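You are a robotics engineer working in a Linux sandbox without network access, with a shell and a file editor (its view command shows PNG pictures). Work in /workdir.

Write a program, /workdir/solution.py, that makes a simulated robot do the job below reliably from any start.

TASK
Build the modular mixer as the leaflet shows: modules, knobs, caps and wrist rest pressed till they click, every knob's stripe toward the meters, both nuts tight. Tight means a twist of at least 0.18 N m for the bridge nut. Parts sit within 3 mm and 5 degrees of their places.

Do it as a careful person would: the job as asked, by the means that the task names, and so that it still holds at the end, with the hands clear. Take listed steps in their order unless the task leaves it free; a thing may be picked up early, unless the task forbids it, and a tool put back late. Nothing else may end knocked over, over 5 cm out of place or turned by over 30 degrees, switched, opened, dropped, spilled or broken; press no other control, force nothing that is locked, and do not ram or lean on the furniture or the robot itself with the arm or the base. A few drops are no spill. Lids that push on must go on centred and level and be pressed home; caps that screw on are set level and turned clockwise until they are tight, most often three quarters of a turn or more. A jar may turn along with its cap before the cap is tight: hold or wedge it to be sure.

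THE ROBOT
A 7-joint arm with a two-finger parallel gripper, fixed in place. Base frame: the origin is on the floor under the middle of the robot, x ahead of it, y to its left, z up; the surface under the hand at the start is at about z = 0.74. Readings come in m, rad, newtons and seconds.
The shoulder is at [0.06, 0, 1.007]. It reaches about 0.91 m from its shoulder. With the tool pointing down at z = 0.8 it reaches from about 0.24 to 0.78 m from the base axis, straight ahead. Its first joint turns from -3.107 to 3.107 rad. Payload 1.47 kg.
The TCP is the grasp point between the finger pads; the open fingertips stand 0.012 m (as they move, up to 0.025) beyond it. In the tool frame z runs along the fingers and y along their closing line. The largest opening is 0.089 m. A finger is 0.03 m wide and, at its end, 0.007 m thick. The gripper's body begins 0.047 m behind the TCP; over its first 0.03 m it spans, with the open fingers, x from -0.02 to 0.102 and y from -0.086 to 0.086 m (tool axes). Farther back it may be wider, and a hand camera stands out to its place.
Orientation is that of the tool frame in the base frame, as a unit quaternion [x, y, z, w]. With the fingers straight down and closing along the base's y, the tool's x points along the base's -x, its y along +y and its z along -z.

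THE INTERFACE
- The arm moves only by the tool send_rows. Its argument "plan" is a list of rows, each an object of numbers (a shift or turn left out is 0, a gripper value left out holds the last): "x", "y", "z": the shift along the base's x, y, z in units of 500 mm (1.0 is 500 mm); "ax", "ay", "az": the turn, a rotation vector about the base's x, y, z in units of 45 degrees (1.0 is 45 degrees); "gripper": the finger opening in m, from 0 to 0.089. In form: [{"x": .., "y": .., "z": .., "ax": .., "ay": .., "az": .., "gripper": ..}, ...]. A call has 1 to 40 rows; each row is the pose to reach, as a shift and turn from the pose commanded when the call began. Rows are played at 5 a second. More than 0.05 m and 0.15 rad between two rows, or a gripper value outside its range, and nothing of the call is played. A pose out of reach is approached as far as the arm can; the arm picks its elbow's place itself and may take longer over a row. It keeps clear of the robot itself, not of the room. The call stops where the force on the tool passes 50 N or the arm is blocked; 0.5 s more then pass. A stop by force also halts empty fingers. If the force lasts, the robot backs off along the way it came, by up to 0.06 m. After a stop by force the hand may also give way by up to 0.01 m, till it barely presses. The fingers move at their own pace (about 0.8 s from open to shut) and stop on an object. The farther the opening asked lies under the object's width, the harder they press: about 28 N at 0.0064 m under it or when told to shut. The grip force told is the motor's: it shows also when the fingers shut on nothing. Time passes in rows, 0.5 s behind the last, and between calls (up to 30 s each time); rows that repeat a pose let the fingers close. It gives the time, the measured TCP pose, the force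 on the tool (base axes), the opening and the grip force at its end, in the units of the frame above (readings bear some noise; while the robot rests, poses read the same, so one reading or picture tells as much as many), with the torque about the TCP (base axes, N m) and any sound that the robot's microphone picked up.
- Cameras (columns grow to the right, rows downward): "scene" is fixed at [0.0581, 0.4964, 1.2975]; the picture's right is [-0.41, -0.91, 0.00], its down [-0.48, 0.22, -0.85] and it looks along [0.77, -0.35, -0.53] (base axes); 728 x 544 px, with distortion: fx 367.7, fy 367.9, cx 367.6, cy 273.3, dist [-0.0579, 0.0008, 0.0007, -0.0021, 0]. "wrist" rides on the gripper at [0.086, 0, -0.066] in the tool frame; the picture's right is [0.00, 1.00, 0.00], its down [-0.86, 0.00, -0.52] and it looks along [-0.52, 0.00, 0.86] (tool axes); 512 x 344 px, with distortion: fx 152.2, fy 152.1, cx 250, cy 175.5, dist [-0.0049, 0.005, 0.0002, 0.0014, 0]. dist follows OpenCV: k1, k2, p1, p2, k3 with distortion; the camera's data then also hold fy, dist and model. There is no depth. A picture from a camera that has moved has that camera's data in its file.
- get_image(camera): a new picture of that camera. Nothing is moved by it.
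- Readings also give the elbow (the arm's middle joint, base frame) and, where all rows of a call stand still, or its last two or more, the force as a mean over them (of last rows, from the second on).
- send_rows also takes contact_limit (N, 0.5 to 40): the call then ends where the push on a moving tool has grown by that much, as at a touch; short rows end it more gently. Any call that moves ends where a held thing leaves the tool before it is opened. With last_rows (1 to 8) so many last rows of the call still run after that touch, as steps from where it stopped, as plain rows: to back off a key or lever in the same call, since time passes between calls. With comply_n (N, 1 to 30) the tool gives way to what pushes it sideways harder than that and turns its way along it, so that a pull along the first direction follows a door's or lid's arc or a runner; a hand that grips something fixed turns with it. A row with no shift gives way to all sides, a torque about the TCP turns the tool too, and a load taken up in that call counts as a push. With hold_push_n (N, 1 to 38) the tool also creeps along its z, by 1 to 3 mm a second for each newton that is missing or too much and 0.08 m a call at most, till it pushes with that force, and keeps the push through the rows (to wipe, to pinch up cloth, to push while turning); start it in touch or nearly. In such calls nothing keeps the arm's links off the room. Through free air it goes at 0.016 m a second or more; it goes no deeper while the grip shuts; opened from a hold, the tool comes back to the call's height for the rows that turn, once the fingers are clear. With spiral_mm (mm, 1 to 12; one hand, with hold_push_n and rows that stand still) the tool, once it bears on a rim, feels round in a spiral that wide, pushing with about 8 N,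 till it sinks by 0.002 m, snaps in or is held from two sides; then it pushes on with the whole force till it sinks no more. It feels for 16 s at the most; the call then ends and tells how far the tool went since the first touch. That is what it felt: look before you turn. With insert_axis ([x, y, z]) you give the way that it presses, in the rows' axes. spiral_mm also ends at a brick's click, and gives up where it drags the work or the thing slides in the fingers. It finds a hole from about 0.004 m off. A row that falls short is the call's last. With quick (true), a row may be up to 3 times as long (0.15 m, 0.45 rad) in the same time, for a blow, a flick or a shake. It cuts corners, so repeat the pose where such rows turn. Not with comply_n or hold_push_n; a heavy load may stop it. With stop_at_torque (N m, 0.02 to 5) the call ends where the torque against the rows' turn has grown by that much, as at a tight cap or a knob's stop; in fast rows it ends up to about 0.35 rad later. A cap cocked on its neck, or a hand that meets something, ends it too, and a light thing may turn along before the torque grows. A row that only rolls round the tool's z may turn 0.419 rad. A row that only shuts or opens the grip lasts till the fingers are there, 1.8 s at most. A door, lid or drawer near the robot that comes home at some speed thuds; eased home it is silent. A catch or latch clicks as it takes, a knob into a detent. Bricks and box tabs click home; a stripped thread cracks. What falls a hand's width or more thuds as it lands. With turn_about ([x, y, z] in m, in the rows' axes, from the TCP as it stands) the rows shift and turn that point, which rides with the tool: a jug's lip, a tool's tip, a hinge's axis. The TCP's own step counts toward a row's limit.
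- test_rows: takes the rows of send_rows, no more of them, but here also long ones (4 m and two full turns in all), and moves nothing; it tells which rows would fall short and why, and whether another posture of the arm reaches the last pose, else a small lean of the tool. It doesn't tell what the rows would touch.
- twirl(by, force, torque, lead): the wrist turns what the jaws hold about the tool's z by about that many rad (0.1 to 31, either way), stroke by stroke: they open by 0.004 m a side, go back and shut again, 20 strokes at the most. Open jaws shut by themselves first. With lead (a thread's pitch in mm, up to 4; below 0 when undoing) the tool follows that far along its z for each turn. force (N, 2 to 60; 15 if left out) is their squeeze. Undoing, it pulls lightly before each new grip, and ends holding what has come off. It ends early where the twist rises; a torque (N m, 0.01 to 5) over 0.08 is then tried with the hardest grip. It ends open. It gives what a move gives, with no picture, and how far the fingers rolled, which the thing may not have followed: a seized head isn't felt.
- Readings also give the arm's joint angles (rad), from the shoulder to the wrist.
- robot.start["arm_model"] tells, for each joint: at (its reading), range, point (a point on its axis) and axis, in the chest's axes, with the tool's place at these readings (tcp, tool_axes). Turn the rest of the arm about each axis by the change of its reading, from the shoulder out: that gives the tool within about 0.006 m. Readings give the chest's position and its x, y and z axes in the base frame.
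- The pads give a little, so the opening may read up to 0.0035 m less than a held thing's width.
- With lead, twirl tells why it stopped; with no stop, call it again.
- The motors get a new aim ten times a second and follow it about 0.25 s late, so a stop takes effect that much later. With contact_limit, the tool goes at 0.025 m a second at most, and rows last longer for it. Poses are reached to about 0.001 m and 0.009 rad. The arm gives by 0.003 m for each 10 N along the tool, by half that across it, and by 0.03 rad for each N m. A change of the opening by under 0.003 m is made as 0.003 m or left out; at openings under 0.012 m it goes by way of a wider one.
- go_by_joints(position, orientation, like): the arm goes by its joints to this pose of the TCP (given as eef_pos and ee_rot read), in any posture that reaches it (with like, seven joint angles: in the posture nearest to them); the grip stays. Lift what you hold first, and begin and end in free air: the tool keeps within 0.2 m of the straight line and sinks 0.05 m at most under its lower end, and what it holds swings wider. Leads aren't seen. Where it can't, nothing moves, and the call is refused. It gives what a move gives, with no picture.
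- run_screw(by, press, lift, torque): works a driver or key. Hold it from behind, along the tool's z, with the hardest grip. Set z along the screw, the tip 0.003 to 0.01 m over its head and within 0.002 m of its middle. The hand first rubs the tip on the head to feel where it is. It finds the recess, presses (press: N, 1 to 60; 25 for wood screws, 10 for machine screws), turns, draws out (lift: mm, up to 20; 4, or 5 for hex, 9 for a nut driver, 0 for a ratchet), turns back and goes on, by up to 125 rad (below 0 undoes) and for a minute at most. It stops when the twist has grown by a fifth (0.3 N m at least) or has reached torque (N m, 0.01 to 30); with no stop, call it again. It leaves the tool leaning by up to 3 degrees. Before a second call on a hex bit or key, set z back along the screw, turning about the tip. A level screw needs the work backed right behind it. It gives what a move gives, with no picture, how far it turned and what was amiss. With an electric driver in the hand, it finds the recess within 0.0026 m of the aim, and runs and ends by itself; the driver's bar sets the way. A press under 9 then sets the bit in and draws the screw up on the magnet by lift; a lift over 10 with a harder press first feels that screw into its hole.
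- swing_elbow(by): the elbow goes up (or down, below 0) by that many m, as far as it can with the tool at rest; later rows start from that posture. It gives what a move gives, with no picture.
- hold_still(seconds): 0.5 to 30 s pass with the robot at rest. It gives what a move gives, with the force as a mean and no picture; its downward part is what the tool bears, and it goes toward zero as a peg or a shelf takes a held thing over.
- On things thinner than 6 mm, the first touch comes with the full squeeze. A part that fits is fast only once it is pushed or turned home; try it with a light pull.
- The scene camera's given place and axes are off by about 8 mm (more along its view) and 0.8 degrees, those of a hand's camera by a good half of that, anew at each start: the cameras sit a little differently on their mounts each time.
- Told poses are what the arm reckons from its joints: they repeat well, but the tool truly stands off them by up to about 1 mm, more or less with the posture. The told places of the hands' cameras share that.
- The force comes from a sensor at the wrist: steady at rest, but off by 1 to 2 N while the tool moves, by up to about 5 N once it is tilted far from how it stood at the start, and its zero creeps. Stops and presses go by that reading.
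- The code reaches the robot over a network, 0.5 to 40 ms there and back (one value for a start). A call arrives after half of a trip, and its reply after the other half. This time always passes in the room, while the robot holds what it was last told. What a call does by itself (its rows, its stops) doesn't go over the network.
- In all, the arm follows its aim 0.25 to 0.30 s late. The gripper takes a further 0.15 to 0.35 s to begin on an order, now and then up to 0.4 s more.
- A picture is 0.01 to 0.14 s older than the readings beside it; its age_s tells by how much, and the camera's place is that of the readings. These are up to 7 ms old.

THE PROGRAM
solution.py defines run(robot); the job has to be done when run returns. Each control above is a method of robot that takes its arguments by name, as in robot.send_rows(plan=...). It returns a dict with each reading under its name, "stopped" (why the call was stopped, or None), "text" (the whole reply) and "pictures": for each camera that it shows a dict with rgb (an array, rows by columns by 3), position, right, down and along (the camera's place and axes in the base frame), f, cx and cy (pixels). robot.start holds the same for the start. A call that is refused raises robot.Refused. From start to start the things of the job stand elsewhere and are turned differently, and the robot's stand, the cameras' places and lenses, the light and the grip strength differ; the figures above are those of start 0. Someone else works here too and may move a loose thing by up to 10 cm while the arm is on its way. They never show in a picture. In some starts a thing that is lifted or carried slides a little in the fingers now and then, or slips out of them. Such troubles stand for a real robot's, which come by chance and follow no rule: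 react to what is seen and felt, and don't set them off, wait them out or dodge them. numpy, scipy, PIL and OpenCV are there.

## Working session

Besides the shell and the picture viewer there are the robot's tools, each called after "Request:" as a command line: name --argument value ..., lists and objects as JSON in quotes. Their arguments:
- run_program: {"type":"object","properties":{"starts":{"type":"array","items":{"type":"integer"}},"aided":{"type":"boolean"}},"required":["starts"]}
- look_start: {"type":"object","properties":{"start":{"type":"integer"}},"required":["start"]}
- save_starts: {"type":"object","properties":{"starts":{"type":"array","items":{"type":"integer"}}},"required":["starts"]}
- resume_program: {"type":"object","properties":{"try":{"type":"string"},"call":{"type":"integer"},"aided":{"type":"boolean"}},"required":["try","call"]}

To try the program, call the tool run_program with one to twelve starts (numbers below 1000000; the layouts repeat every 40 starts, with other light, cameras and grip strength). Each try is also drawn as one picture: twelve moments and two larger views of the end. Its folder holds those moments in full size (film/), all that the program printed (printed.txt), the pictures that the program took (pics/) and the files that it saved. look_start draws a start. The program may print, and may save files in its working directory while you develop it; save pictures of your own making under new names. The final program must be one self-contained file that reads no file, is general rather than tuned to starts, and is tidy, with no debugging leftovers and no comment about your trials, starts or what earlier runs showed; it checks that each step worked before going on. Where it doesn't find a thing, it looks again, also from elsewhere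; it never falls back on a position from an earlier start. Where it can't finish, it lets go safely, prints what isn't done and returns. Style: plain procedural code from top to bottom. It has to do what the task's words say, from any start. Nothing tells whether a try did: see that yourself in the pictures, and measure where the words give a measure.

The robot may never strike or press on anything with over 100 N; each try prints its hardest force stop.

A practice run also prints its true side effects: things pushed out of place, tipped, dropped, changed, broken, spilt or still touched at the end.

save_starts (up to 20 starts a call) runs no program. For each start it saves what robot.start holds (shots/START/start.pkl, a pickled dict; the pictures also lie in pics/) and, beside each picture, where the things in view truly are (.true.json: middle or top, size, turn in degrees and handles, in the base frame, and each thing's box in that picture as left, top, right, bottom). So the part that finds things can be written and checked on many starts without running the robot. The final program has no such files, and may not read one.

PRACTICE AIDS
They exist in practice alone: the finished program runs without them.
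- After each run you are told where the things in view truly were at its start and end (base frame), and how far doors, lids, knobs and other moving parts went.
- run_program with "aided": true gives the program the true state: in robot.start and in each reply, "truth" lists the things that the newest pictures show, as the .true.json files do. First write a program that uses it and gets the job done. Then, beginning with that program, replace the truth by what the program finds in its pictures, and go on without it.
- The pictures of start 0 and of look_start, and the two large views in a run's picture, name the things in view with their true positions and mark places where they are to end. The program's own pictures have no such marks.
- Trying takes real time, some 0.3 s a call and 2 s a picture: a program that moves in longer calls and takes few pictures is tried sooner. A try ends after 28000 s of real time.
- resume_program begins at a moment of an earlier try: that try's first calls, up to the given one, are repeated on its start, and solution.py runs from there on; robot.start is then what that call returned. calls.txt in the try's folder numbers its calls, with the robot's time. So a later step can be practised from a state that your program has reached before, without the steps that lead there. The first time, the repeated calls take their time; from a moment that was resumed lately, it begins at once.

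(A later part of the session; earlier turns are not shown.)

```bash
cd /workdir/dev; cat core_fallen.py core_arm.py core_plan.py
```

```text
# ---------------------------------------------------------------- long parts that have fallen onto something

def edge_maps(shot):
    """For eight directions across, how plainly an edge runs through or next to each pixel."""
    if "edges" not in shot:
        gy, gx = np.gradient(np.log(blur(shot["rgb"], 0.7) + 25), axis=(0, 1))
        steps = [1.5 * np.linalg.norm(gx * x + gy * y, axis=2) for x, y, _ in circle(16)[:8]]
        steps = [np.float32(np.maximum(step - 0.7 * other, 0)) for step, other in zip(steps, np.roll(steps, 4, 0))]
        shot["edges"] = np.array([blur(cv2.dilate(s / (s + 0.15), np.ones((2, 2))), 0.6) for s in steps])
        shot["edges"] *= unexplained(shot, []) > 0.9
    return shot["edges"]


def edge_match(shot, points, ways):
    """How plainly the picture shows an edge at each of these points, running that way."""
    at = project(shot, points)
    along, seen = project(shot, points + MM * ways) - at, in_picture(shot, at)
    across = np.rint(np.arctan2(along[..., 0], -along[..., 1]) * 8 / np.pi).astype(int) % 8
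    at = np.rint(at).astype(int) * seen[..., None]
    return edge_maps(shot)[across, at[..., 1], at[..., 0]] * seen


def straight_edges(shot):
    """The camera's place, and its rays to both ends of each long straight edge in the picture."""
    layers = np.uint8(np.clip(95 * np.log(shot["rgb"] / 18 + 1), 0, 255))
    ends = np.vstack([cv2.createLineSegmentDetector().detect(layers[..., i].copy())[0] for i in (0, 2)]).reshape(-1, 2, 2)
    return camera(shot)[:3, 3], rays(shot, ends[np.linalg.norm(ends[:, 0] - ends[:, 1], axis=1) > 30])


def lines_in_the_air(shots, count):
    """Long straight edges that stand above all that is known, each as its two ends, the plainest first.
    Each edge in a picture is put at the depth at which the other pictures bear it out best."""
    sights, relief, found, lines = [straight_edges(shot) for shot in shots], heights(), [], []
    for eye, own in sights:
        planes = [(np.cross(others[:, 0], others[:, 1]), at - eye) for at, others in sights if at is not eye]
        for ray in own:
            ends = eye + np.vstack([(normals @ apart)[:, None] / (normals @ ray.T) for normals, apart in planes])[..., None] * ray
            length = np.linalg.norm(ends[:, 1] - ends[:, 0], axis=1)
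            ends = ends[(length > 0.04) & (length < 0.26) & np.all(np.abs(ends[..., 2] - TABLE - 0.1) < 0.11, 1)]
            if len(ends):
                points, way = np.linspace(ends[:, 0], ends[:, 1], 16, axis=1), np.diff(ends, axis=1)
                plain = np.array([edge_match(shot, points, way / np.linalg.norm(way, axis=2)[..., None]).mean(1) for shot in shots])
                clear = -np.median(rise(points, relief), 1)
                score = (plain.min(0) + plain.mean(0)) * np.where(clear > 0.0025, 1, 1.2)
                best = score.argmax()
                if 0.0025 < clear[best] < 0.11 and np.all((state["top"] & (state["tall"] == 0))[cell_of(points[best])]):
                    found.append((score[best] * np.linalg.norm(way[best]) ** 0.5, ends[best]))
    for _, ends in sorted(found, key=lambda f: -f[0]):
        if all(np.linalg.norm(np.cross(ends - a, b - a), axis=1).max() > 0.004 * np.linalg.norm(b - a) for a, b in lines):
            lines.append(ends)
    return lines[:count]


def rate(kind, places, shots):
    """How well the edges of a part in each of many poses match the pictures."""
    shape, total, count = MODELS[kind], 0.0, 0.0
    edges = shape["edges"][::len(shape["edges"]) // 150 + 1]
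    outside = edges[:, :3] + 0.75 * edges[:, 12:] * (edges[:, 6:9] + edges[:, 9:12])
    sides = np.array([v / np.linalg.norm(v) for v in product(np.arange(-2.5, 3), repeat=3)])
    shown = np.array([~behind(shape["hides"], np.eye(4), shape["middle"] + 0.25 * s, outside, -0.0007) for s in sides])
    points, ways = (np.einsum("nij,kj->nki", places[:, :3, :3], v) for v in (outside, edges[:, 3:6]))
    points += places[:, None, :3, 3]
    for shot in shots:
        toward = np.einsum("nij,ni->nj", places[:, :3, :3], camera(shot)[:3, 3] - points.mean(1))
        seen = shown[np.argmax(toward @ sides.T, 1)]
        total, count = total + np.sum(seen * (edge_match(shot, points, ways) - 0.2), 1), count + seen.sum(1)
    return total / np.sqrt(count * len(edges) * len(shots))


def fallen_places(kind, shots, count):
    """Likely poses of a long part: each of its long edges is laid on each line in the air, rolled about it and slid."""
    shape, relief, found = MODELS[kind], heights(), []
    long = np.eye(3)[shape["half"].argmax()]
    boxes = [box.reshape(3, 2) for box in shape["boxes"] if np.diff(box)[::2] @ long > 0.1]
    edges = np.unique([corner - corner * long for box in boxes for corner in product(*box)], axis=0)
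    edges -= 0.25 * shape["edges"][:, 12].max() * np.sign(edges - shape["middle"]) * (1 - long)
    hung = np.array([pose(turn=(0, roll, 0)) @ pose(turn=UP * end) @ inverse(pose(edge, np.c_[np.cross(long, UP), long, UP]))
                     for edge in edges for end in (0, np.pi) for roll in np.radians(np.arange(0, 360, 6))])
    cores = np.array([core_of(kind, place)[::12] for place in hung])
    slides = np.array([local(0, y, 0) for y in range(-75, 76, 3)])
    for a, b in lines_in_the_air(shots, 36):
        way = (b - a) / np.linalg.norm(b - a)
        across = np.cross(way, UP + MM) / np.linalg.norm(np.cross(way, UP + MM))
        on_line = pose((a + b) / 2, np.c_[across, way, np.cross(across, way)])
        free = hung[np.mean(rise(apply(on_line, cores), relief) > 0.002, 1) < 0.25]
        if len(free):
            places = on_line @ slides[:, None] @ free[np.argsort(-rate(kind, on_line @ free, shots))[:16]]
            rates = rate(kind, places.reshape(-1, 4, 4), shots).reshape(len(slides), -1)
            found += [(rates[i, j], places[i, j]) for j, i in enumerate(rates.argmax(0))]
    return [place for _, place in sorted(found, key=lambda f: -f[0])[:count]]


def fallen_trials(shots):
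    """Fits of the missing long parts in any pose in which they touch something, and of a module in a free bay."""
    trials, relief = [], heights()
    for kind in {t["kind"] for t in missing()} - set(SMALL) if things[0]["pose"] is not None else ():
        for place in fallen_places(kind, shots, 20):
            trial = {"kind": kind, "pose": place}
            trial["merit"] = refine(trial, shots, ANY_WAY) + bonus(trial, shots) - 0.04
            if rise(apply(trial["pose"], MODELS[kind]["skin"]), relief).max() > -0.008 and colour_fits(trial, shots):
                trials.append(trial)
        for seat in free_seats({"kind": kind, "colour": None}) if kind == "module" else ():
            trials.append(fitted(kind, things[0]["pose"] @ shifted(seat, UP * 0.004), shots, 0.003, 0.02))
            trials[-1]["merit"] -= 0.2
    return trials


# ---------------------------------------------------------------- the arm

SHOULDER = np.array([0.06, 0.0, 1.007])
WIDE = 0.089


def wrist(position, axis):
    """The wrist's distance from the shoulder, and where the tool's x points when the last joint is at zero."""
    p = position - 0.247 * axis - SHOULDER
    out = p - axis * (p @ axis)
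    return np.hypot(np.linalg.norm(out) - 0.076, p @ axis), out / np.linalg.norm(out)


def spin_of(tool):
    out = wrist(tool[:3, 3], tool[:3, 2])[1]
    return np.arctan2(np.cross(tool[:3, 0], out) @ tool[:3, 2], out @ tool[:3, 0])


def tool_at(position, axis, spin):
    axis = axis / np.linalg.norm(axis)
    out = wrist(position, axis)[1]
    x = out * np.cos(spin) + np.cross(out, axis) * np.sin(spin)
    return pose(position, np.column_stack([x, np.cross(axis, x), axis]))


def reachable(tool, spare=0.0):
    stretch = wrist(tool[:3, 3], tool[:3, 2])[0]
    behind_tool = tool[:3, 3] - 0.2 * tool[:3, 2]
    return (0.16 < stretch < 0.644 - spare and abs(spin_of(tool)) < 2.9 - 12 * spare
            and min(np.hypot(*tool[:2, 3]), np.hypot(*behind_tool[:2])) > 0.23 + spare)


def take_reading(reply):
    state["reply"], state["width"] = reply, reply["width"]
    state["tool"] = pose(reply["eef_pos"] + state["bias"], Rotation.from_quat(reply["ee_rot"]).as_matrix())
    if "heard" in reply["text"]:
        state["heard"] += reply["text"].split("heard")[1].splitlines()[0]
    return reply


def play(poses, opening=None, **limits):
    """Send poses as rows; returns why the arm stopped early, or None."""
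    for first in range(0, len(poses), 40):
        rows, aim = [], state["aim"]
        for target in poses[first:first + 40]:
            values = np.r_[(target[:3, 3] - aim[:3, 3]) / 0.5, turn_between(aim, target) / (np.pi / 4)]
            rows.append(dict(zip(("x", "y", "z", "ax", "ay", "az"), values.tolist())))
            if opening is not None:
                rows[-1]["gripper"] = float(opening)
        reply = take_reading(state["robot"].send_rows(plan=rows, **limits))
        stopped = reply["stopped"] or ("out of reach" if "out of reach" in reply["text"] else None)
        astray = np.linalg.norm(state["tool"][:3, 3] - target[:3, 3]) > 0.002
        state["aim"] = state["tool"] if stopped or astray or "hold_push_n" in limits else target
        if stopped:
            return stopped
    return None


def straight(a, b, step=0.04, turn_step=0.13):
    shift, turn = b[:3, 3] - a[:3, 3], turn_between(a, b)
    count = int(max(np.linalg.norm(shift) / step, np.linalg.norm(turn) / turn_step)) + 1
    return [pose(a[:3, 3] + shift * s, pose(turn=turn * s)[:3, :3] @ a[:3, :3]) for s in np.arange(1, count + 1) / count]


def move(target, opening=None, step=0.04, **limits):
    return play(straight(state["aim"], target, step) + [target], opening, **limits)


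def set_grip(opening):
    return play([state["aim"]] * 3, opening)


def settle(target, within):
    """Reach a pose closely, by aiming off by what is left over."""
    stopped = move(target, step=0.01)
    for _ in range(3):
        shift, turn = target[:3, 3] - state["tool"][:3, 3], turn_between(state["tool"], target)
        if stopped or np.linalg.norm(shift[:2]) < within and np.linalg.norm(turn) < 8 * within:
            break
        stopped = move(pose(state["aim"][:3, 3] + shift * (0.8, 0.8, 0), pose(turn=turn)[:3, :3] @ state["aim"][:3, :3]))
    return stopped


def polar(tool):
    """A tool pose as azimuth, radius, height, its axis seen from that azimuth, and the last joint's angle."""
    azimuth = heading(tool[:3, 3])
    return np.r_[azimuth, np.hypot(*tool[:2, 3]), tool[2, 3], tool[:3, 2] @ flat(0, 0, azimuth)[:3, :3], spin_of(tool)]


def from_polar(v):
    turn = flat(0, 0, v[0])[:3, :3]
    return tool_at(turn @ (v[1], 0, v[2]), turn @ v[3:6], v[6])


def sweep(a, b):
    """Poses from one polar pose to another, on an arc round the base."""
    count = 1
    while True:
        poses = [from_polar(v) for v in np.linspace(a, b, count + 1)]
        worst = max(max(np.linalg.norm(p[:3, 3] - q[:3, 3]) / 0.022, np.linalg.norm(turn_between(p, q)) / 0.13)
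                    for p, q in zip(poses, poses[1:]))
        if worst < 1 and abs(a[6] - b[6]) < 2 * count:
            return poses
        count = max(count + 1, int(count * min(worst, 4)))


def look():
    """A picture from the hand's camera."""
    shot = make_shot(state["robot"].get_image(camera="wrist")["pictures"]["wrist"], state["width"])
    change = shot["tool"][:3, 3] - state["tool"][:3, 3]
    state["bias"], state["aim"], state["tool"] = state["bias"] + change, shifted(state["aim"], change), shot["tool"]
    return shot


def outward(azimuth, radius, height, tilt, spin=0.0):
    return from_polar(np.array([azimuth, radius, height, np.sin(tilt), 0, -np.cos(tilt), spin]))


def unwind(azimuth):
    """Go high over the table in the plain posture, with the elbow up and the last joint near its middle."""
    for height in (1.0, 0.98, 1.03):
        target = outward(azimuth, 0.45, height, 0.3)
        with suppress(state["robot"].Refused):
            take_reading(state["robot"].go_by_joints(
                position=(target[:3, 3] - state["bias"]).tolist(),
                orientation=Rotation.from_matrix(target[:3, :3]).as_quat().tolist(),
                like=[float(heading(target[:3, 3] - SHOULDER)), 0.0, 0.0, 2.0, 0.0, 1.0, 0.0]))
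            state["aim"] = state["tool"]
            return


# ---------------------------------------------------------------- room to move

GAP = 0.006
HAND_SKINS = {}


def hand_skin(opening):
    """Points on the fingers, the gripper's body, its camera and the wrist, in the tool frame."""
    key = int(round(opening / MM))
    if key not in HAND_SKINS:
        body = [(-0.025, 0.106, -0.05, 0.05, -0.1, -0.044), (-0.044, 0.044, -0.06, 0.06, -0.16, -0.06),
                (-0.055, 0.055, -0.055, 0.055, -0.31, -0.16)]
        HAND_SKINS[key] = np.vstack([skin(hand_boxes(key * MM)[1:], 0.005), skin(body, 0.011)])
    return HAND_SKINS[key]


def lift_for(tool, points, relief):
    """How far the hand, as these points, and the wrist's joint would have to rise to be above the relief."""
    joint = tool[:3, 3] - 0.247 * tool[:3, 2] - 0.076 * wrist(tool[:3, 3], tool[:3, 2])[1]
    return rise(np.vstack([apply(tool, points), joint + 0.055 * (np.array(circle(8) + [0 * UP]) - UP)]), relief).max()


def fits(tool, opening, relief):
    return reachable(tool, 0.009) and lift_for(tool, hand_skin(opening), relief) < -0.0015


def ground(spare=0.0, without=None):
    """The relief of the parts, widened by so much, and of the tall things; a frame that isn't found may be anywhere."""
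    return np.maximum(cv2.dilate(heights(without), disc(spare)), np.maximum(state["tall"], 0.095 * (things[0]["pose"] is None)))


def travel(target, opening=None):
    """Up, across and down onto the target. A held part is kept low, just clear of what it passes."""
    part, start = held(), state["aim"]
    points = hand_skin(state["width"] if opening is None else opening)
    if part:
        points = np.vstack([points, apply(part["grip"], MODELS[part["kind"]]["skin"])])
    relief, spare = (ground(0.01), 0.012) if part else (ground(0.016), 0.025)
    ways = []
    for radius in (1.0, 0.62, 0.5, 0.4):
        stops = [polar(t) for t in (start, start, target, target)]
        stops[1][1], stops[2][1] = min(stops[1][1], radius), min(stops[2][1], radius)
        way = [start] + [p for a, b in zip(stops, stops[1:]) if np.any(a != b) for p in sweep(a, b)[1:]]
        level = np.array([p[2, 3] for p in way])
        needed = level + spare + np.array([lift_for(p, points, relief) for p in way])
        needed = ndimage.maximum_filter1d(needed if part else np.maximum(needed, level), 5, mode="nearest")
        needed[[0, -1]] = np.maximum(needed, level)[[0, -1]]
        apart = np.abs(np.subtract.outer(np.arange(len(way)), np.arange(len(way))))
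        way = [shifted(p, UP * up) for p, up in zip(way, np.max(needed - 0.018 * apart, 1) - level)]
        ways.append((max(p[2, 3] for p in way) + 0.001 * len(way) + 0.1 * sum(not reachable(p) for p in way), way))
    way = min(ways, key=lambda w: w[0])[1]
    rows = straight(start, way[0], 0.02 if part else 0.04) + way + way[-1:] + straight(way[-1], target, 0.02 if part else 0.04)
    stopped = play(rows + [target], opening)
    if stopped:
        move(shifted(state["tool"], UP * 0.05), step=0.02)
    return stopped


def withdraw():
    """Take the open hand high over the table; returns its azimuth."""
    azimuth = heading(state["aim"][:3, 3])
    travel(outward(azimuth, 0.45, 1.0, 0.3), WIDE)
    return azimuth


def over(tool, opening, least):
    """The pose straight above this one from which the hand, opened so far, is clear of everything."""
    return shifted(tool, UP * max(least, lift_for(tool, hand_skin(opening), ground(0.004)) + 0.012))


# ---------------------------------------------------------------- how to take a part and where to put it

STEEPEST = np.cos(np.radians(57))
LET_GO_TILTS = {"module": (0, 36), "bridge": (0, 36), "rest": (0, 42), "knob": (0, 15, 28), "cap": (0, 15, 28), "nut": (0, 15, 25)}


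def underside(place):
    """The part's own axis that points down."""
    down = -place[2, :3]
    return np.sign(down) * (np.abs(down) == np.abs(down).max())


def grips(thing, relief, pitches, shifts=(0,), rolls=(0,), gap=GAP):
    """Ways to pinch a part where it lies, the best first. The hand may be pitched about its closing line, shifted till
    only the fingers' lower corners hold, or rolled off the part's faces.
    "reach" is the hand's pose at the part, "grip" the part's in the hand."""
    place, found, down, roomy = thing["pose"], [], underside(thing["pose"]), ground(0.006, thing)
    level = [pinch for pinch in MODELS[thing["kind"]]["pinches"] if abs(pinch[1] @ down) < 0.1]
    for pinch, way, pitch, shift, roll in product(level, (1, -1), np.radians(pitches), shifts, np.radians(rolls)):
        centre, axis, width, depths, drawback = pinch
        y, z = way * axis, down * np.cos(pitch) + np.cross(axis, down) * np.sin(pitch)
        square, opening = pose(centre, np.column_stack([np.cross(y, z), y, z])), width + 2 * gap + 0.04 * abs(roll)
        for depth in depths:
            back = pose((-np.copysign(shift * MM, square[:3, 0] @ down), 0, depth - fingertip(width)))
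            reach = square @ pose(turn=(roll, 0, 0)) @ back
            tool = place @ reach
            if -tool[2, 2] > STEEPEST and fits(tool, opening, relief):
                balks = sum(np.linalg.norm((tool - t)[:3, 2:] * (0.03, 1)) < 0.006 and abs(tool[:, 1] @ t[:, 1]) > 0.97
                            for t in state["balked"])
                cost = (drawback + 0.5 * pitch ** 2 + 70 * (depths[0] - depth) + 0.02 * spin_of(tool) ** 2 + 0.04 * shift
                        + 2 * abs(roll) + 0.3 * (lift_for(tool, hand_skin(opening), roomy) > 0) + 0.7 * balks)
                found.append({"cost": cost, "reach": reach, "grip": inverse(square @ back), "width": width,
                              "widest": width + 0.005 + 0.04 * abs(roll), "opening": opening, "drawback": drawback})
    return sorted(found, key=lambda g: g["cost"])


def free_seats(thing):
    """The free seats on the frame that this part belongs on, in each turn that it may have there."""
    taken = [t["seat"][:3, 3] for t in things if "seat" in t]
    turns = {"cap": 2, "rest": 2, "nut": 12}.get(thing["kind"], 1)
    return [seat @ pose(turn=UP * 2 * np.pi * i / turns) for kind, colour, seat in SEATS for i in range(turns)
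            if kind == thing["kind"] and thing["colour"] in (None, colour) and not any(np.allclose(seat[:3, 3], t) for t in taken)]


def plan_mounting(thing, relief):
    """A grip with which a part that stands upright on the table goes straight onto a seat, or None."""
    if not upright(thing) or propped(thing):
        return None
    place, plans, at_seat = thing["pose"], [], ground(without=thing)
    for grip in [g for g in grips(thing, relief, (0,)) if g["drawback"] < 0.5][:40]:
        for seat in free_seats(thing):
            tool = things[0]["pose"] @ seat @ inverse(grip["grip"])
            cost = grip["cost"] + 0.03 * spin_of(tool) ** 2 + 0.02 * abs(spin_of(tool) - spin_of(place @ inverse(grip["grip"])))
            if thing["kind"] == "knob":
                cost += 0.15 * (1 - grip["grip"][0, 1]) + 0.3 * abs(grip["grip"][1, 1])
            plans.append((cost, tool, dict(grip, seat=seat)))
    return next((plan for _, tool, plan in sorted(plans, key=lambda p: p[0]) if fits(tool, plan["width"] + 0.008, at_seat)), None)


def laid(kind, place, down):
    """The part turned the shortest way till this side of it is down, and lowered onto the table."""
    now = place[:3, :3] @ down / np.linalg.norm(down)
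    axis = np.cross(now, -UP)
    turn = pose(turn=axis / max(np.linalg.norm(axis), 1e-9) * np.arccos(np.clip(-now[2], -1, 1)))
    place = pose(place[:3, 3], turn[:3, :3] @ place[:3, :3])
    return shifted(place, UP * (TABLE - apply(place, MODELS[kind]["corners"])[:, 2].min()))


def turn_overs(thing, relief):
    """Ways to turn a part a quarter turn toward upright: a grip, the side to let go on, the side that it ends on."""
    kind, place, down = thing["kind"], thing["pose"], underside(thing["pose"])
    sides = np.array(SIDES[:1] if down[2] < 0.5 else [s for s in SIDES[2:] if MODELS[kind]["half"] @ np.abs(s) < 0.05], float)
    ways = []
    for grip in grips(thing, relief, (0, 20, -20, 30, -30, 38, -38, 45, -45, 52, -52)):
        for side in sides:
            for tilt in np.radians(LET_GO_TILTS[kind]):
                lean = side * np.cos(tilt) + down * np.sin(tilt)
                tool = laid(kind, place, lean) @ inverse(grip["grip"])
                if -tool[2, 2] > STEEPEST and apply(tool, hand_skin(grip["width"] + 0.008))[:, 2].min() > TABLE + 0.0015:
                    ways.append(dict(grip, cost=grip["cost"] + tilt ** 2 + 1 + tool[2, 2], lean=lean, side=side))
    return sorted(ways, key=lambda w: w["cost"])


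def landings(thing, way, avoid=None):
    """Poses on a free part of the table at which the hand can let go of the part, the nearest first."""
    kind, shape = thing["kind"], MODELS[thing["kind"]]
    relief = ground(0.004, thing)
    free = state["top"] & (relief == 0)
    if avoid is not None:
        free[around(avoid, 0.07)] = False
    free = ndimage.distance_transform_edt(free) * CELL
    lying = laid(kind, thing["pose"], way["lean"])
    centre = apply(lying, shape["middle"])
    places = cells_at(0)[::12, ::12][free[::12, ::12] > 0.04]
    radii = np.hypot(*places[:, :2].T)
    costs = np.linalg.norm(places - centre, axis=1) + 2 * np.maximum(np.abs(radii - 0.5) - 0.12, 0)
    yaws, given = np.radians(np.arange(-180, 180, 20)), []
    for index in np.argsort(costs[:, None] + 0.03 * np.abs(yaws), None)[:8000]:
        spot, yaw = places[index // len(yaws)], yaws[index % len(yaws)]
        if all(np.linalg.norm(spot - p) > 0.05 or abs(wrap(yaw - q)) > 0.8 for p, q in given):
            place = flat(*spot[:2], yaw, 0) @ shifted(lying, -centre * (1, 1, 0))
            tool = place @ inverse(way["grip"])
            if (free[cell_of(apply(place, shape["skin"][::3]))].min() > 0.024 and abs(spin_of(tool)) < 2.5
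                    and fits(tool, way["width"] + 2 * GAP, relief)):
                given.append((spot, yaw))
                yield place


def moves(thing, relief):
    """Ways to take a part and lay it down again on the same side; awkward grips are tried only if there is no other."""
    kind, place = thing["kind"], thing["pose"]
    side = np.array(max(RESTS_ON[kind] + SIDES, key=lambda d: np.dot(d, -place[2, :3]) + 0.01 * (d in RESTS_ON[kind])), float)
    found = grips(thing, relief, range(-48, 49, 12))
    if not found and kind in SMALL:
        found = grips(thing, np.minimum(relief, ground(without=thing)), range(-54, 55, 9), shifts=(0, 5, 9, 13, 16), gap=0.003)
    elif not found:
        found = grips(thing, relief, range(-48, 49, 12), rolls=(10, -10, 18, -18, 26, -26))
    return [dict(grip, lean=side, side=side) for grip in found]


def plan_next(thing):
    """What to do with a part: mount it, else turn it over, else move it to where one of these can be done."""
    kind, place, relief = thing["kind"], thing["pose"], ground()
    plan = plan_mounting(thing, relief)
    if plan:
        return plan
    for find_ways in [moves] if upright(thing) or propped(thing) and kind != "module" else [turn_overs, moves]:
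        for way in find_ways(thing, relief)[:16:2]:
            for landing in list(islice(landings(thing, way), 8)):
                thing["pose"] = laid(kind, landing, way["side"])
                good = plan_mounting(thing, ground()) if upright(thing) else turn_overs(thing, ground())
                thing["pose"], plan = place, plan or dict(way, landing=landing)
                if good:
                    return dict(way, landing=landing)
        if plan:
            return plan
    return None


def plan_clearing(thing):
    """A loose neighbour that keeps the hand from this part and a plan to move it away, or None twice."""
    for other in sorted(loose(), key=lambda t: np.linalg.norm(middle(t) - middle(thing)))[1:6]:
        if moves(thing, ground(without=other)):
            for way in moves(other, ground())[:8]:
                for landing in landings(other, way, middle(thing)):
                    return other, dict(way, landing=landing)
    return None, None
```

```bash
cd /workdir/dev; cat core_job.py
```

```text
# ---------------------------------------------------------------- looking

def view(point, distance, spin=None, aside=0.045):
    """A picture of a point from about this far in front of the fingers, with the hand as upright as its reach allows."""
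    spin = np.clip(spin_of(state["aim"]), -1.5, 1.5) if spin is None else spin
    part, relief, choices = held(), ground(0.01), []
    points = hand_skin(state["width"] if part else WIDE)
    if part:
        points = np.vstack([points, apply(part["grip"], MODELS[part["kind"]]["skin"])])
    for tilt in (0, 0.2, 0.4, 0.6, 0.8):
        for turn in (0, 0.6, -0.6, 1.3, -1.3):
            for side in (aside, aside - 0.045, aside + 0.045):
                tool = outward(heading(point), np.hypot(*point[:2]), point[2], tilt, np.clip(spin + turn, -2.4, 2.4))
                tool = tool @ pose((-side, 0, -distance))
                up = max(0, lift_for(tool, points, relief) + 0.02)
                tool = shifted(tool, UP * up)
                choices.append((tilt + 0.3 * abs(turn) + 4 * abs(side - aside) + 12 * up + 9 * (not reachable(tool, 0.012)), tool))
    travel(min(choices, key=lambda c: c[0])[1], None if part else WIDE)
    return look()


def all_round(point, distance, aside):
    """Pictures of a point from three sides."""
    return [view(point, distance, spin, aside) for spin in np.copysign(2.1, spin_of(state["aim"])) * np.array([1, 0, -1])]


def survey():
    """Pictures of the whole table from high up, in a fan that goes each way till the table ends."""
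    first, shots = state["azimuth"], []
    for way in (1, -1):
        for i in range(way < 0, 7):
            azimuth = first + 0.42 * way * i
            ray = np.outer(np.arange(0.35, 0.75, 0.01), (np.cos(azimuth), np.sin(azimuth)))
            if abs(azimuth) > 2.3 or i > 1 and np.sum(table_outline(shots)[cell_of(ray)]) < 3:
                break
            for radius, tilt in ((0.38, 0.35), (0.56, 0.6))[::1 - 2 * (i % 2)]:
                target = outward(azimuth, radius, 0.96, tilt)
                travel(target, None if held() else WIDE)
                shots.append(look())
            if "table" not in state:
                state["table"] = table_colour(shots, np.abs(radii() - 0.6) < 0.2)
    return shots


def first_look():
    """Survey the table, find the frame and with it the camera's true place on the hand, then find the parts."""
    frame, shots = things[0], survey()
    state["table"] = table_colour(shots, table_outline(shots) & (radii() < 0.75))
    map_table(shots)
    guesses, close, fits_found = outlines(shots, 45, 233, 244, 9), [], []
    among_parts = [np.linalg.norm(cells_at(0)[..., :2] - at, axis=2) < size for at, size in ((0, 0.72), (guesses[0][:2], 0.22))]
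    state["tall"][np.any(among_parts, 0) & (state["tall"] > 0.07)] = 0.07
    for x, y, yaw in guesses:
        if not close or np.hypot(x - centre[0], y - centre[1]) > 0.08:
            centre = np.array([x, y, TABLE + 0.045])
            close = [view(centre, 0.115, spin) for spin in (-2.2, -0.75, 0.75, 2.2)]
        for quarter in range(4):
            frame["pose"], state["mount"] = flat(x, y, yaw + quarter * np.pi / 2), np.eye(4)
            fits_found.append((calibrate(frame, close), frame["pose"], state["mount"]))
        match, frame["pose"], state["mount"] = max(fits_found, key=lambda f: f[0])
        if match > 0.68 and len(fits_found) > 4:
            break
    if match < 0.5:
        raise RuntimeError("the frame isn't found")
    shots += close
    refine(frame, shots, ON_TABLE, mount=True)
    state["tall"] *= 0
    find_long(shots)
    map_table(shots)
    hunt(shots)


def find_frame(shots):
    frame, trials = things[0], []
    for x, y, yaw in outlines(shots, 45, 233, 244, 6):
        for quarter in range(4):
            put(frame, flat(x, y, yaw + quarter * np.pi / 2))
            trials.append((fit_lying(frame, nearest(shots, middle(frame), 3) or shots, 0.016, 0.04), frame["pose"]))
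    match, place = max(trials, key=lambda t: t[0], default=(0, None))
    put(frame, place if match > 0.5 else None)


def hunt(shots, fallen=()):
    """Find what is missing in these pictures, and in closer ones of whatever they leave unexplained."""
    looked = []
    for _ in range(4):
        if things[0]["pose"] is None:
            find_frame(shots)
        if things[0]["pose"] is not None:
            find(shots, fallen)
        places = [p for p in strange_places(shots) if all(np.linalg.norm(p - q) > 0.05 for q in looked)] if missing() else []
        if not places:
            return
        looked.append(places[0])
        shots = shots + [view(places[0], 0.12, spin) for spin in (-1.0, 1.0)]


def lose(thing):
    """Forget where a part is. If that was only a guess since it was last seen, the place is noted as misleading."""
    if "last seen" in thing:
        state["misled"].append((thing["kind"], middle(thing)))
    thing.setdefault("last seen", middle(thing))
    put(thing, None)


def recover():
    """Find the missing parts again: round the place where one was last seen, then round the frame, then everywhere."""
    for point in [t["last seen"] for t in missing() if "last seen" in t][:1] + [middle(t) for t in known()[:1]]:
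        if missing():
            shots = all_round(np.r_[point[:2], TABLE + 0.03], 0.13, 0.005)
            hunt(shots, fallen_trials(shots))
    if missing():
        shots = survey()
        for shot in shots:
            notice(shot)
        hunt(shots)
        for thing in missing():
            thing["tries"] += 4
    for thing in loose():
        if "last seen" in thing and thing["pose"] is not None:
            thing["tries"] += 1
            inspect(thing)


def notice(shot):
    """Forget the places of loose parts that this picture shows to be gone."""
    for thing in loose():
        if thing["pose"][2, 3] < TABLE + 0.04 and gone(thing, shot):
            place, thing["pose"] = thing["pose"], None
            there = thing["kind"] not in ("bridge", "rest") and fitted(thing["kind"], place, [shot], 0.002, 0.02)["merit"] > 0.55
            thing["pose"] = place
            if not there:
                lose(thing)


def confirm(thing, shots, allowed):
    """Fit a loose part anew in close pictures; if it isn't within so much of where it was, it counts as lost."""
    before = middle(thing)
    kind, place = thing["kind"], thing["pose"]
    put(thing, None)
    trial = fitted(kind, place, shots, 0.006, 0.1 if kind in SMALL else 0.04)
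    turn = turn_between(place, trial["pose"])[2] * (kind == "knob" and upright(trial))
    put(thing, trial["pose"] @ pose(turn=UP * (believed(turn) - turn)))
    if trial["merit"] < 0.45 or np.linalg.norm(middle(thing) - before) > allowed:
        lose(thing)
    for shot in shots:
        notice(shot)
    return thing["pose"] is not None


def inspect(thing):
    """Take a close look at a loose part: where it is, which side is down and, for a module, which one it is.
    One that doesn't plainly stand on the table is looked at aslant from three sides."""
    kind, place, centre = thing["kind"], thing["pose"], middle(thing)
    distance, floor = 0.07 if kind in SMALL else 0.1, apply(place, MODELS[kind]["corners"])[:, 2].min()
    any_face = kind in SMALL or kind != "module" and not propped(thing)
    for aslant in [True] if propped(thing) or kind == "rest" else [False, True]:
        shots = all_round(centre, distance - 0.015, -0.03) if aslant else [view(centre, distance)]
        if not any_face:
            break
        put(thing, None)
        trial = best_face(kind, place, floor, shots, RESTS_ON[kind])
        put(thing, trial["pose"])
        if upright(trial) and trial["merit"] > 0.7:
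            break
    if kind == "module":
        put(thing, None)
        put(thing, max((fitted(kind, place @ pose(turn=UP * end), shots, 0.006, 0.04) for end in (0, np.pi)), key=merit)["pose"])
    if not confirm(thing, shots, 0.012 if propped(thing) else 0.008):
        return False
    thing.pop("last seen", None)
    if kind == "module":
        names = [name for name in BAYS if all(t["colour"] != name for t in things if "seat" in t)]
        thing["colour"] = module_name(thing, shots, names) if upright(thing) else None
    return True


def see_grip(thing, shot):
    """Measure how a part sits in the fingers: off to one side, or else slid down between them."""
    small, start, fits_found = thing["kind"] in SMALL, thing["grip"], []
    for spans, freedom in (({0: 0.003, 1: 0.0025}, (0.003, 0.002, 0.0007)), ({2: 0.009, 1: 0.0025}, (0.0007, 0.002, 0.003))):
        thing["grip"] = start
        search(thing, [shot], {**spans, 4: 0.1 if small else 0.06})
        match = refine(thing, [shot], (*freedom, 0.02, 0.05, 0.02))
        off = (thing["grip"] - start)[:3, :3] @ MODELS[thing["kind"]]["middle"] + (thing["grip"] - start)[:3, 3]
        fits_found.append((match - 40 * max(abs(off[0]) - 0.002, 0) - 0.06 * (2 in spans) - 40 * max(-off[2] - 0.002, 0), thing["grip"]))
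    match, thing["grip"] = max(fits_found, key=lambda f: f[0])
    if thing["kind"] == "knob":
        angle, plain = stripe(thing, [shot])
        if plain > 0.15:
            thing["grip"] = thing["grip"] @ pose(turn=UP * believed(angle))
    return match


# ---------------------------------------------------------------- handling

def still_held(thing):
    """Whether the part is still between the fingers; if it isn't, the hand opens and the part counts as lost."""
    if "grip" not in thing:
        return False
    thing["pose"] = state["tool"] @ thing["grip"]
    if state["reply"]["finger_force"] > 10 and thing["width"] - 0.005 < state["width"] < thing["widest"]:
        return True
    del thing["grip"]
    lose(thing)
    set_grip(max(thing["width"], state["width"]) + 0.008)
    move(shifted(state["aim"], UP * 0.05))
    return False


def pick(thing, plan):
    """Look once more from just above, then go down and pinch the part. Returns whether it is held."""
    opening = plan["opening"]
    wide = min(opening + 0.035, WIDE)
    if travel(over(thing["pose"] @ plan["reach"], wide, 0.035), wide) or not confirm(thing, [look()], 0.004) or missing():
        return False
    tool = thing["pose"] @ plan["reach"]
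    if lift_for(tool, hand_skin(opening), ground(without=thing)) > 0.0005:
        state["balked"].append(tool)
        return False
    start = over(tool, opening, 0.015)
    move(shifted(tool, UP * max(state["aim"][2, 3] - tool[2, 3], 0.015)), opening)
    stopped = settle(start, 0.001) or move(shifted(state["aim"], tool[:3, 3] - start[:3, 3]), step=0.005, contact_limit=6)
    if stopped and state["tool"][2, 3] - tool[2, 3] > 0.003:
        state["balked"].append(tool)
        move(start)
        return False
    set_grip(0.0)
    short = apply(inverse(state["tool"]), tool[:3, 3]) * (1, 0, 1)
    thing.update(grip=shifted(plan["grip"], short), width=plan["width"], widest=plan["widest"], origin=thing["pose"])
    return still_held(thing)


def let_go(thing):
    """Open the fingers a little and draw back along them."""
    thing["pose"] = state["tool"] @ thing.pop("grip")
    set_grip(state["width"] + 0.009)
    back = state["aim"] if abs(state["aim"][2, 1]) < 0.3 else state["aim"] @ pose((0, 0, -0.025))
    play(straight(state["aim"], back, 0.006) + straight(back, shifted(back, UP * 0.04), 0.015))


def put_down(thing, landing, side):
    """Carry the held part to this pose on the table and let go of it there; it will come to rest on that side."""
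    tool = landing @ inverse(thing["grip"])
    tool = shifted(tool, UP * max(-0.004, TABLE + 0.001 - apply(tool, hand_skin(state["width"] + 0.009))[:, 2].min()))
    travel(shifted(tool, UP * 0.02))
    if still_held(thing):
        move(tool, step=0.002, contact_limit=3)
    if still_held(thing):
        let_go(thing)
        put(thing, laid(thing["kind"], thing["pose"], side))


def put_aside(thing):
    """Put the held part down on the nearest free place, or else where it came from."""
    side = underside(thing["pose"])
    put_down(thing, next(landings(thing, dict(thing, lean=side)), thing["origin"]), side)


def above_seat(thing, seat):
    return (state["tool"] @ thing["grip"] - things[0]["pose"] @ seat)[2, 3]


def see_frame(shot):
    """Fit the frame anew in this picture. Returns whether it is where it was; if not, it is looked for."""
    frame = things[0]
    before = middle(frame)
    if fit_lying(frame, [shot], 0.005, 0.02) > 0.4:
        return np.linalg.norm(middle(frame) - before) < 0.003
    lose(frame)
    recover()
    if frame["pose"] is None:
        raise RuntimeError("the frame isn't found")
    del frame["last seen"]
    return False


def line_up(thing, seat):
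    """Bring the held part just above its seat, measuring both in one picture. Returns whether it is there."""
    frame, clear = things[0], FITTING[thing["kind"]][0]
    for _ in range(4):
        hover = shifted(frame["pose"] @ seat, UP * (clear + 0.008)) @ inverse(thing["grip"])
        if np.linalg.norm(hover[:3, 3] - state["aim"][:3, 3]) > 0.02:
            travel(hover)
        else:
            move(hover, step=0.01)
        if not still_held(thing):
            return False
        shot = look()
        if not see_frame(shot):
            continue
        match = see_grip(thing, shot)
        tool = frame["pose"] @ seat @ inverse(thing["grip"])
        if match < 0.3 or not reachable(tool) or lift_for(tool, hand_skin(state["width"] + 0.004), ground()) > 0.002:
            return False
        if np.linalg.norm(turn_between(tool, hover)) < 0.1 and np.linalg.norm((tool - hover)[:2, 3]) < 0.004:
            return not settle(shifted(tool, UP * clear), 0.0004) and still_held(thing)
    return False


def push(force, aside=0.0, **more):
    play([shifted(state["aim"], aside)] * 6, hold_push_n=force, insert_axis=[0, 0, -1], **more)


def clicked():
    return "snap" in state["heard"]


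def feed_in(thing, seat):
    """Lower the held part into its seat, feeling for the way in if it stands on a rim, and push it as the fingers can.
    One that is down without a click may be off its middle: it is eased to each side and pushed again.
    Returns whether it went in; a part that is wedged on the way has not, nor has a nut that meets no thread."""
    clear, inside, forces = FITTING[thing["kind"]][:3]
    move(shifted(state["aim"], -UP * (clear + 0.002)), step=0.002, contact_limit=3)
    before, spirals = np.inf, 0
    while still_held(thing) and above_seat(thing, seat) > (0.002 if thing["kind"] == "bridge" else inside) and not clicked():
        stuck, before = before - above_seat(thing, seat) < 0.0015, above_seat(thing, seat)
        if stuck and (spirals == 2 or before < inside):
            break
        push(8, **({"spiral_mm": 3 + spirals} if stuck else {}))
        spirals += stuck
    for force in forces:
        if not clicked() and still_held(thing) and above_seat(thing, seat) < inside:
            push(force)
    for way in circle(4) if forces else ():
        if not clicked() and still_held(thing) and above_seat(thing, seat) < 0.003:
            push(3, flat(0, 0, heading(state["aim"][:3, 3]))[:3, :3] @ way * -0.002)
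            push(forces[-1])
    if thing["kind"] == "nut":
        return "grip" in thing and 0.003 < above_seat(thing, seat) < inside
    return clicked() or "grip" in thing and above_seat(thing, seat) < (0.005 if forces else inside)


def tamp(thing, seat, along=0.0):
    """Press on a part in its seat with the shut fingertips, harder and harder till it clicks.
    Returns how far it then stands above its seat."""
    top = apply(things[0]["pose"] @ seat, np.array([along, -0.003 * (thing["kind"] == "module"), 2 * MODELS[thing["kind"]]["half"][2]]))
    tool = pose(top + UP * fingertip(0), state["aim"][:3, :3])
    height = max(state["aim"][2, 3] - tool[2, 3], FITTING[thing["kind"]][1] + 0.006)
    move(pose(np.r_[state["aim"][:2, 3], tool[2, 3] + height], tool[:3, :3]))
    move(shifted(tool, UP * height), 0.0)
    move(shifted(tool, -UP * 0.002), step=0.004, contact_limit=3)
    for force in FITTING[thing["kind"]][3]:
        if not clicked():
            push(force)
    left = state["tool"][2, 3] - tool[2, 3]
    thing["pose"] = shifted(things[0]["pose"] @ seat, UP * left)
    move(shifted(state["aim"], UP * 0.03))
    return left


def press_home(thing, seat):
    """Let go of a part in its seat and press it home from above, unless it has clicked. Returns whether it is home."""
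    if "grip" in thing:
        let_go(thing)
    for along in (0, 0.055, -0.055) if thing["kind"] in ("bridge", "rest") else (0,):
        if clicked() or tamp(thing, seat, along) < 0.002 and thing["kind"] == "bridge":
            return True
    return clicked()


def tighten(nut, seat):
    """Screw down the nut that the fingers hold on its stud. Returns whether it came down and tight."""
    nut["pose"], reason = state["tool"] @ nut.pop("grip"), None
    for _ in range(6):
        reason = take_reading(state["robot"].twirl(by=20, force=15, torque=0.28, lead=1.0))["stopped"]
        state["aim"] = state["tool"]
        if reason:
            break
    move(shifted(state["aim"], UP * 0.03))
    left = tamp(nut, seat)
    if left > 0.003 or left > -0.003 and not any(word in (reason or "") for word in ("torque", "too hard")):
        raise RuntimeError("a nut doesn't come down tight")
    return left > -0.003


def mount(thing, seat):
    """Put the held part on its seat, or else put it aside."""
    for _ in range(3):
        state["heard"] = ""
        if not line_up(thing, seat):
            break
        if feed_in(thing, seat):
            if tighten(thing, seat) if thing["kind"] == "nut" else press_home(thing, seat):
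                thing["seat"], thing["pose"] = seat, things[0]["pose"] @ seat
            return
        if "grip" not in thing:
            return
        rise_by = FITTING[thing["kind"]][0] + 0.01 - above_seat(thing, seat)
        if move(shifted(state["tool"], UP * rise_by), step=0.004, contact_limit=14) and still_held(thing):
            let_go(thing)
            lose(thing)
            return
    if still_held(thing):
        put_aside(thing)


def stripe_error(knob, shots):
    """How far a mounted knob is turned off its place."""
    place, knob["pose"] = knob["pose"], None
    trial = fitted("knob", place, shots, 0.001, 0)
    knob["pose"] = place
    return wrap(heading(trial["pose"][:, 0]) - heading(place[:, 0]))


def check_stripes():
    """Look at each module's knobs from close above. A knob that has clicked is fast, so one that is off is only noted."""
    for x in BAYS.values():
        pair = [t for t in things if t["kind"] == "knob" and abs(t["seat"][0, 3] - x * MM) < MM]
        point = np.mean([middle(t) for t in pair], 0) + UP * 0.009
        shots = [view(point, 0.035, spin, 0.07) for spin in (-1.5, 1.5)]
        if all(see_frame(shot) for shot in shots):
            for knob in pair:
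                knob["askew"] = abs(stripe_error(knob, shots)) > np.radians(5)


def advance(thing):
    """Take one part one step on: mount it, turn it over, or move it or its neighbour so that the hand gets at it."""
    thing["tries"] += 1
    if abs(state["reply"]["joint angles"][2]) > 0.7:
        unwind(withdraw())
    if not inspect(thing) or missing():
        return
    plan = plan_next(thing)
    if not plan:
        thing, plan = plan_clearing(thing)
    state["heard"] = ""
    if not plan or not pick(thing, plan):
        return
    under = [seat for seat in free_seats(thing) if np.abs(things[0]["pose"] @ seat - thing["pose"])[:3, 3].max() < 0.004]
    if under and clicked():
        let_go(thing)
        thing["seat"], thing["pose"] = under[0], things[0]["pose"] @ under[0]
    elif "seat" in plan:
        mount(thing, plan["seat"])
    else:
        put_down(thing, plan["landing"], plan["side"])


def effort(thing):
    """A guess at how hard it is to mount this part next; one that lies on the frame or on another part comes first."""
    direct, way = plan_mounting(thing, ground()), np.linalg.norm(middle(thing) - middle(things[0]))
    return 0.3 * thing["tries"] + (not direct) + 0.5 * (not upright(thing)) + way - 2.5 * propped(thing)


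def build():
    first_look()
    for kind in ("module", "knob", "cap", "bridge", "rest", "nut"):
        for thing in things:
            thing["tries"] *= thing["kind"] != kind
        while left := [t for t in things if t["kind"] == kind and "seat" not in t]:
            if max(t["tries"] for t in left + things[:1]) >= PATIENCE:
                raise RuntimeError("a %s can't be found or mounted" % kind)
            if missing():
                recover()
            else:
                advance(min(left + [t for t in loose() if propped(t)], key=effort))
        if kind == "knob":
            check_stripes()


def finish():
    """Put down what is held, take the hand away and say how things stand."""
    if held() and still_held(held()):
        put_aside(held())
    withdraw()
    left = [" ".join(filter(None, (t["colour"], t["kind"]))) for t in things[1:] if "seat" not in t or t.get("askew")]
    print("Not in place: " + ", ".join(left) if left else "The mixer is built.")


def run(robot):
    state.clear()
    state.update(robot=robot, bias=np.zeros(3), heard="", misled=[], balked=[], mount=np.eye(4), tall=np.zeros(GRID, np.float32))
    things[:] = [{"kind": kind, "colour": None if kind in ("frame", "module") else colour, "pose": None, "tries": 0}
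                 for kind, colour, _ in [("frame", None, None)] + SEATS]
    take_reading(robot.start)
    state["aim"], state["azimuth"] = state["tool"], heading(state["tool"][:3, 3])
    try:
        unwind(state["azimuth"])
        build()
    except (RuntimeError, robot.Refused) as reason:
        print("Stopped:", reason)
    finish()
```

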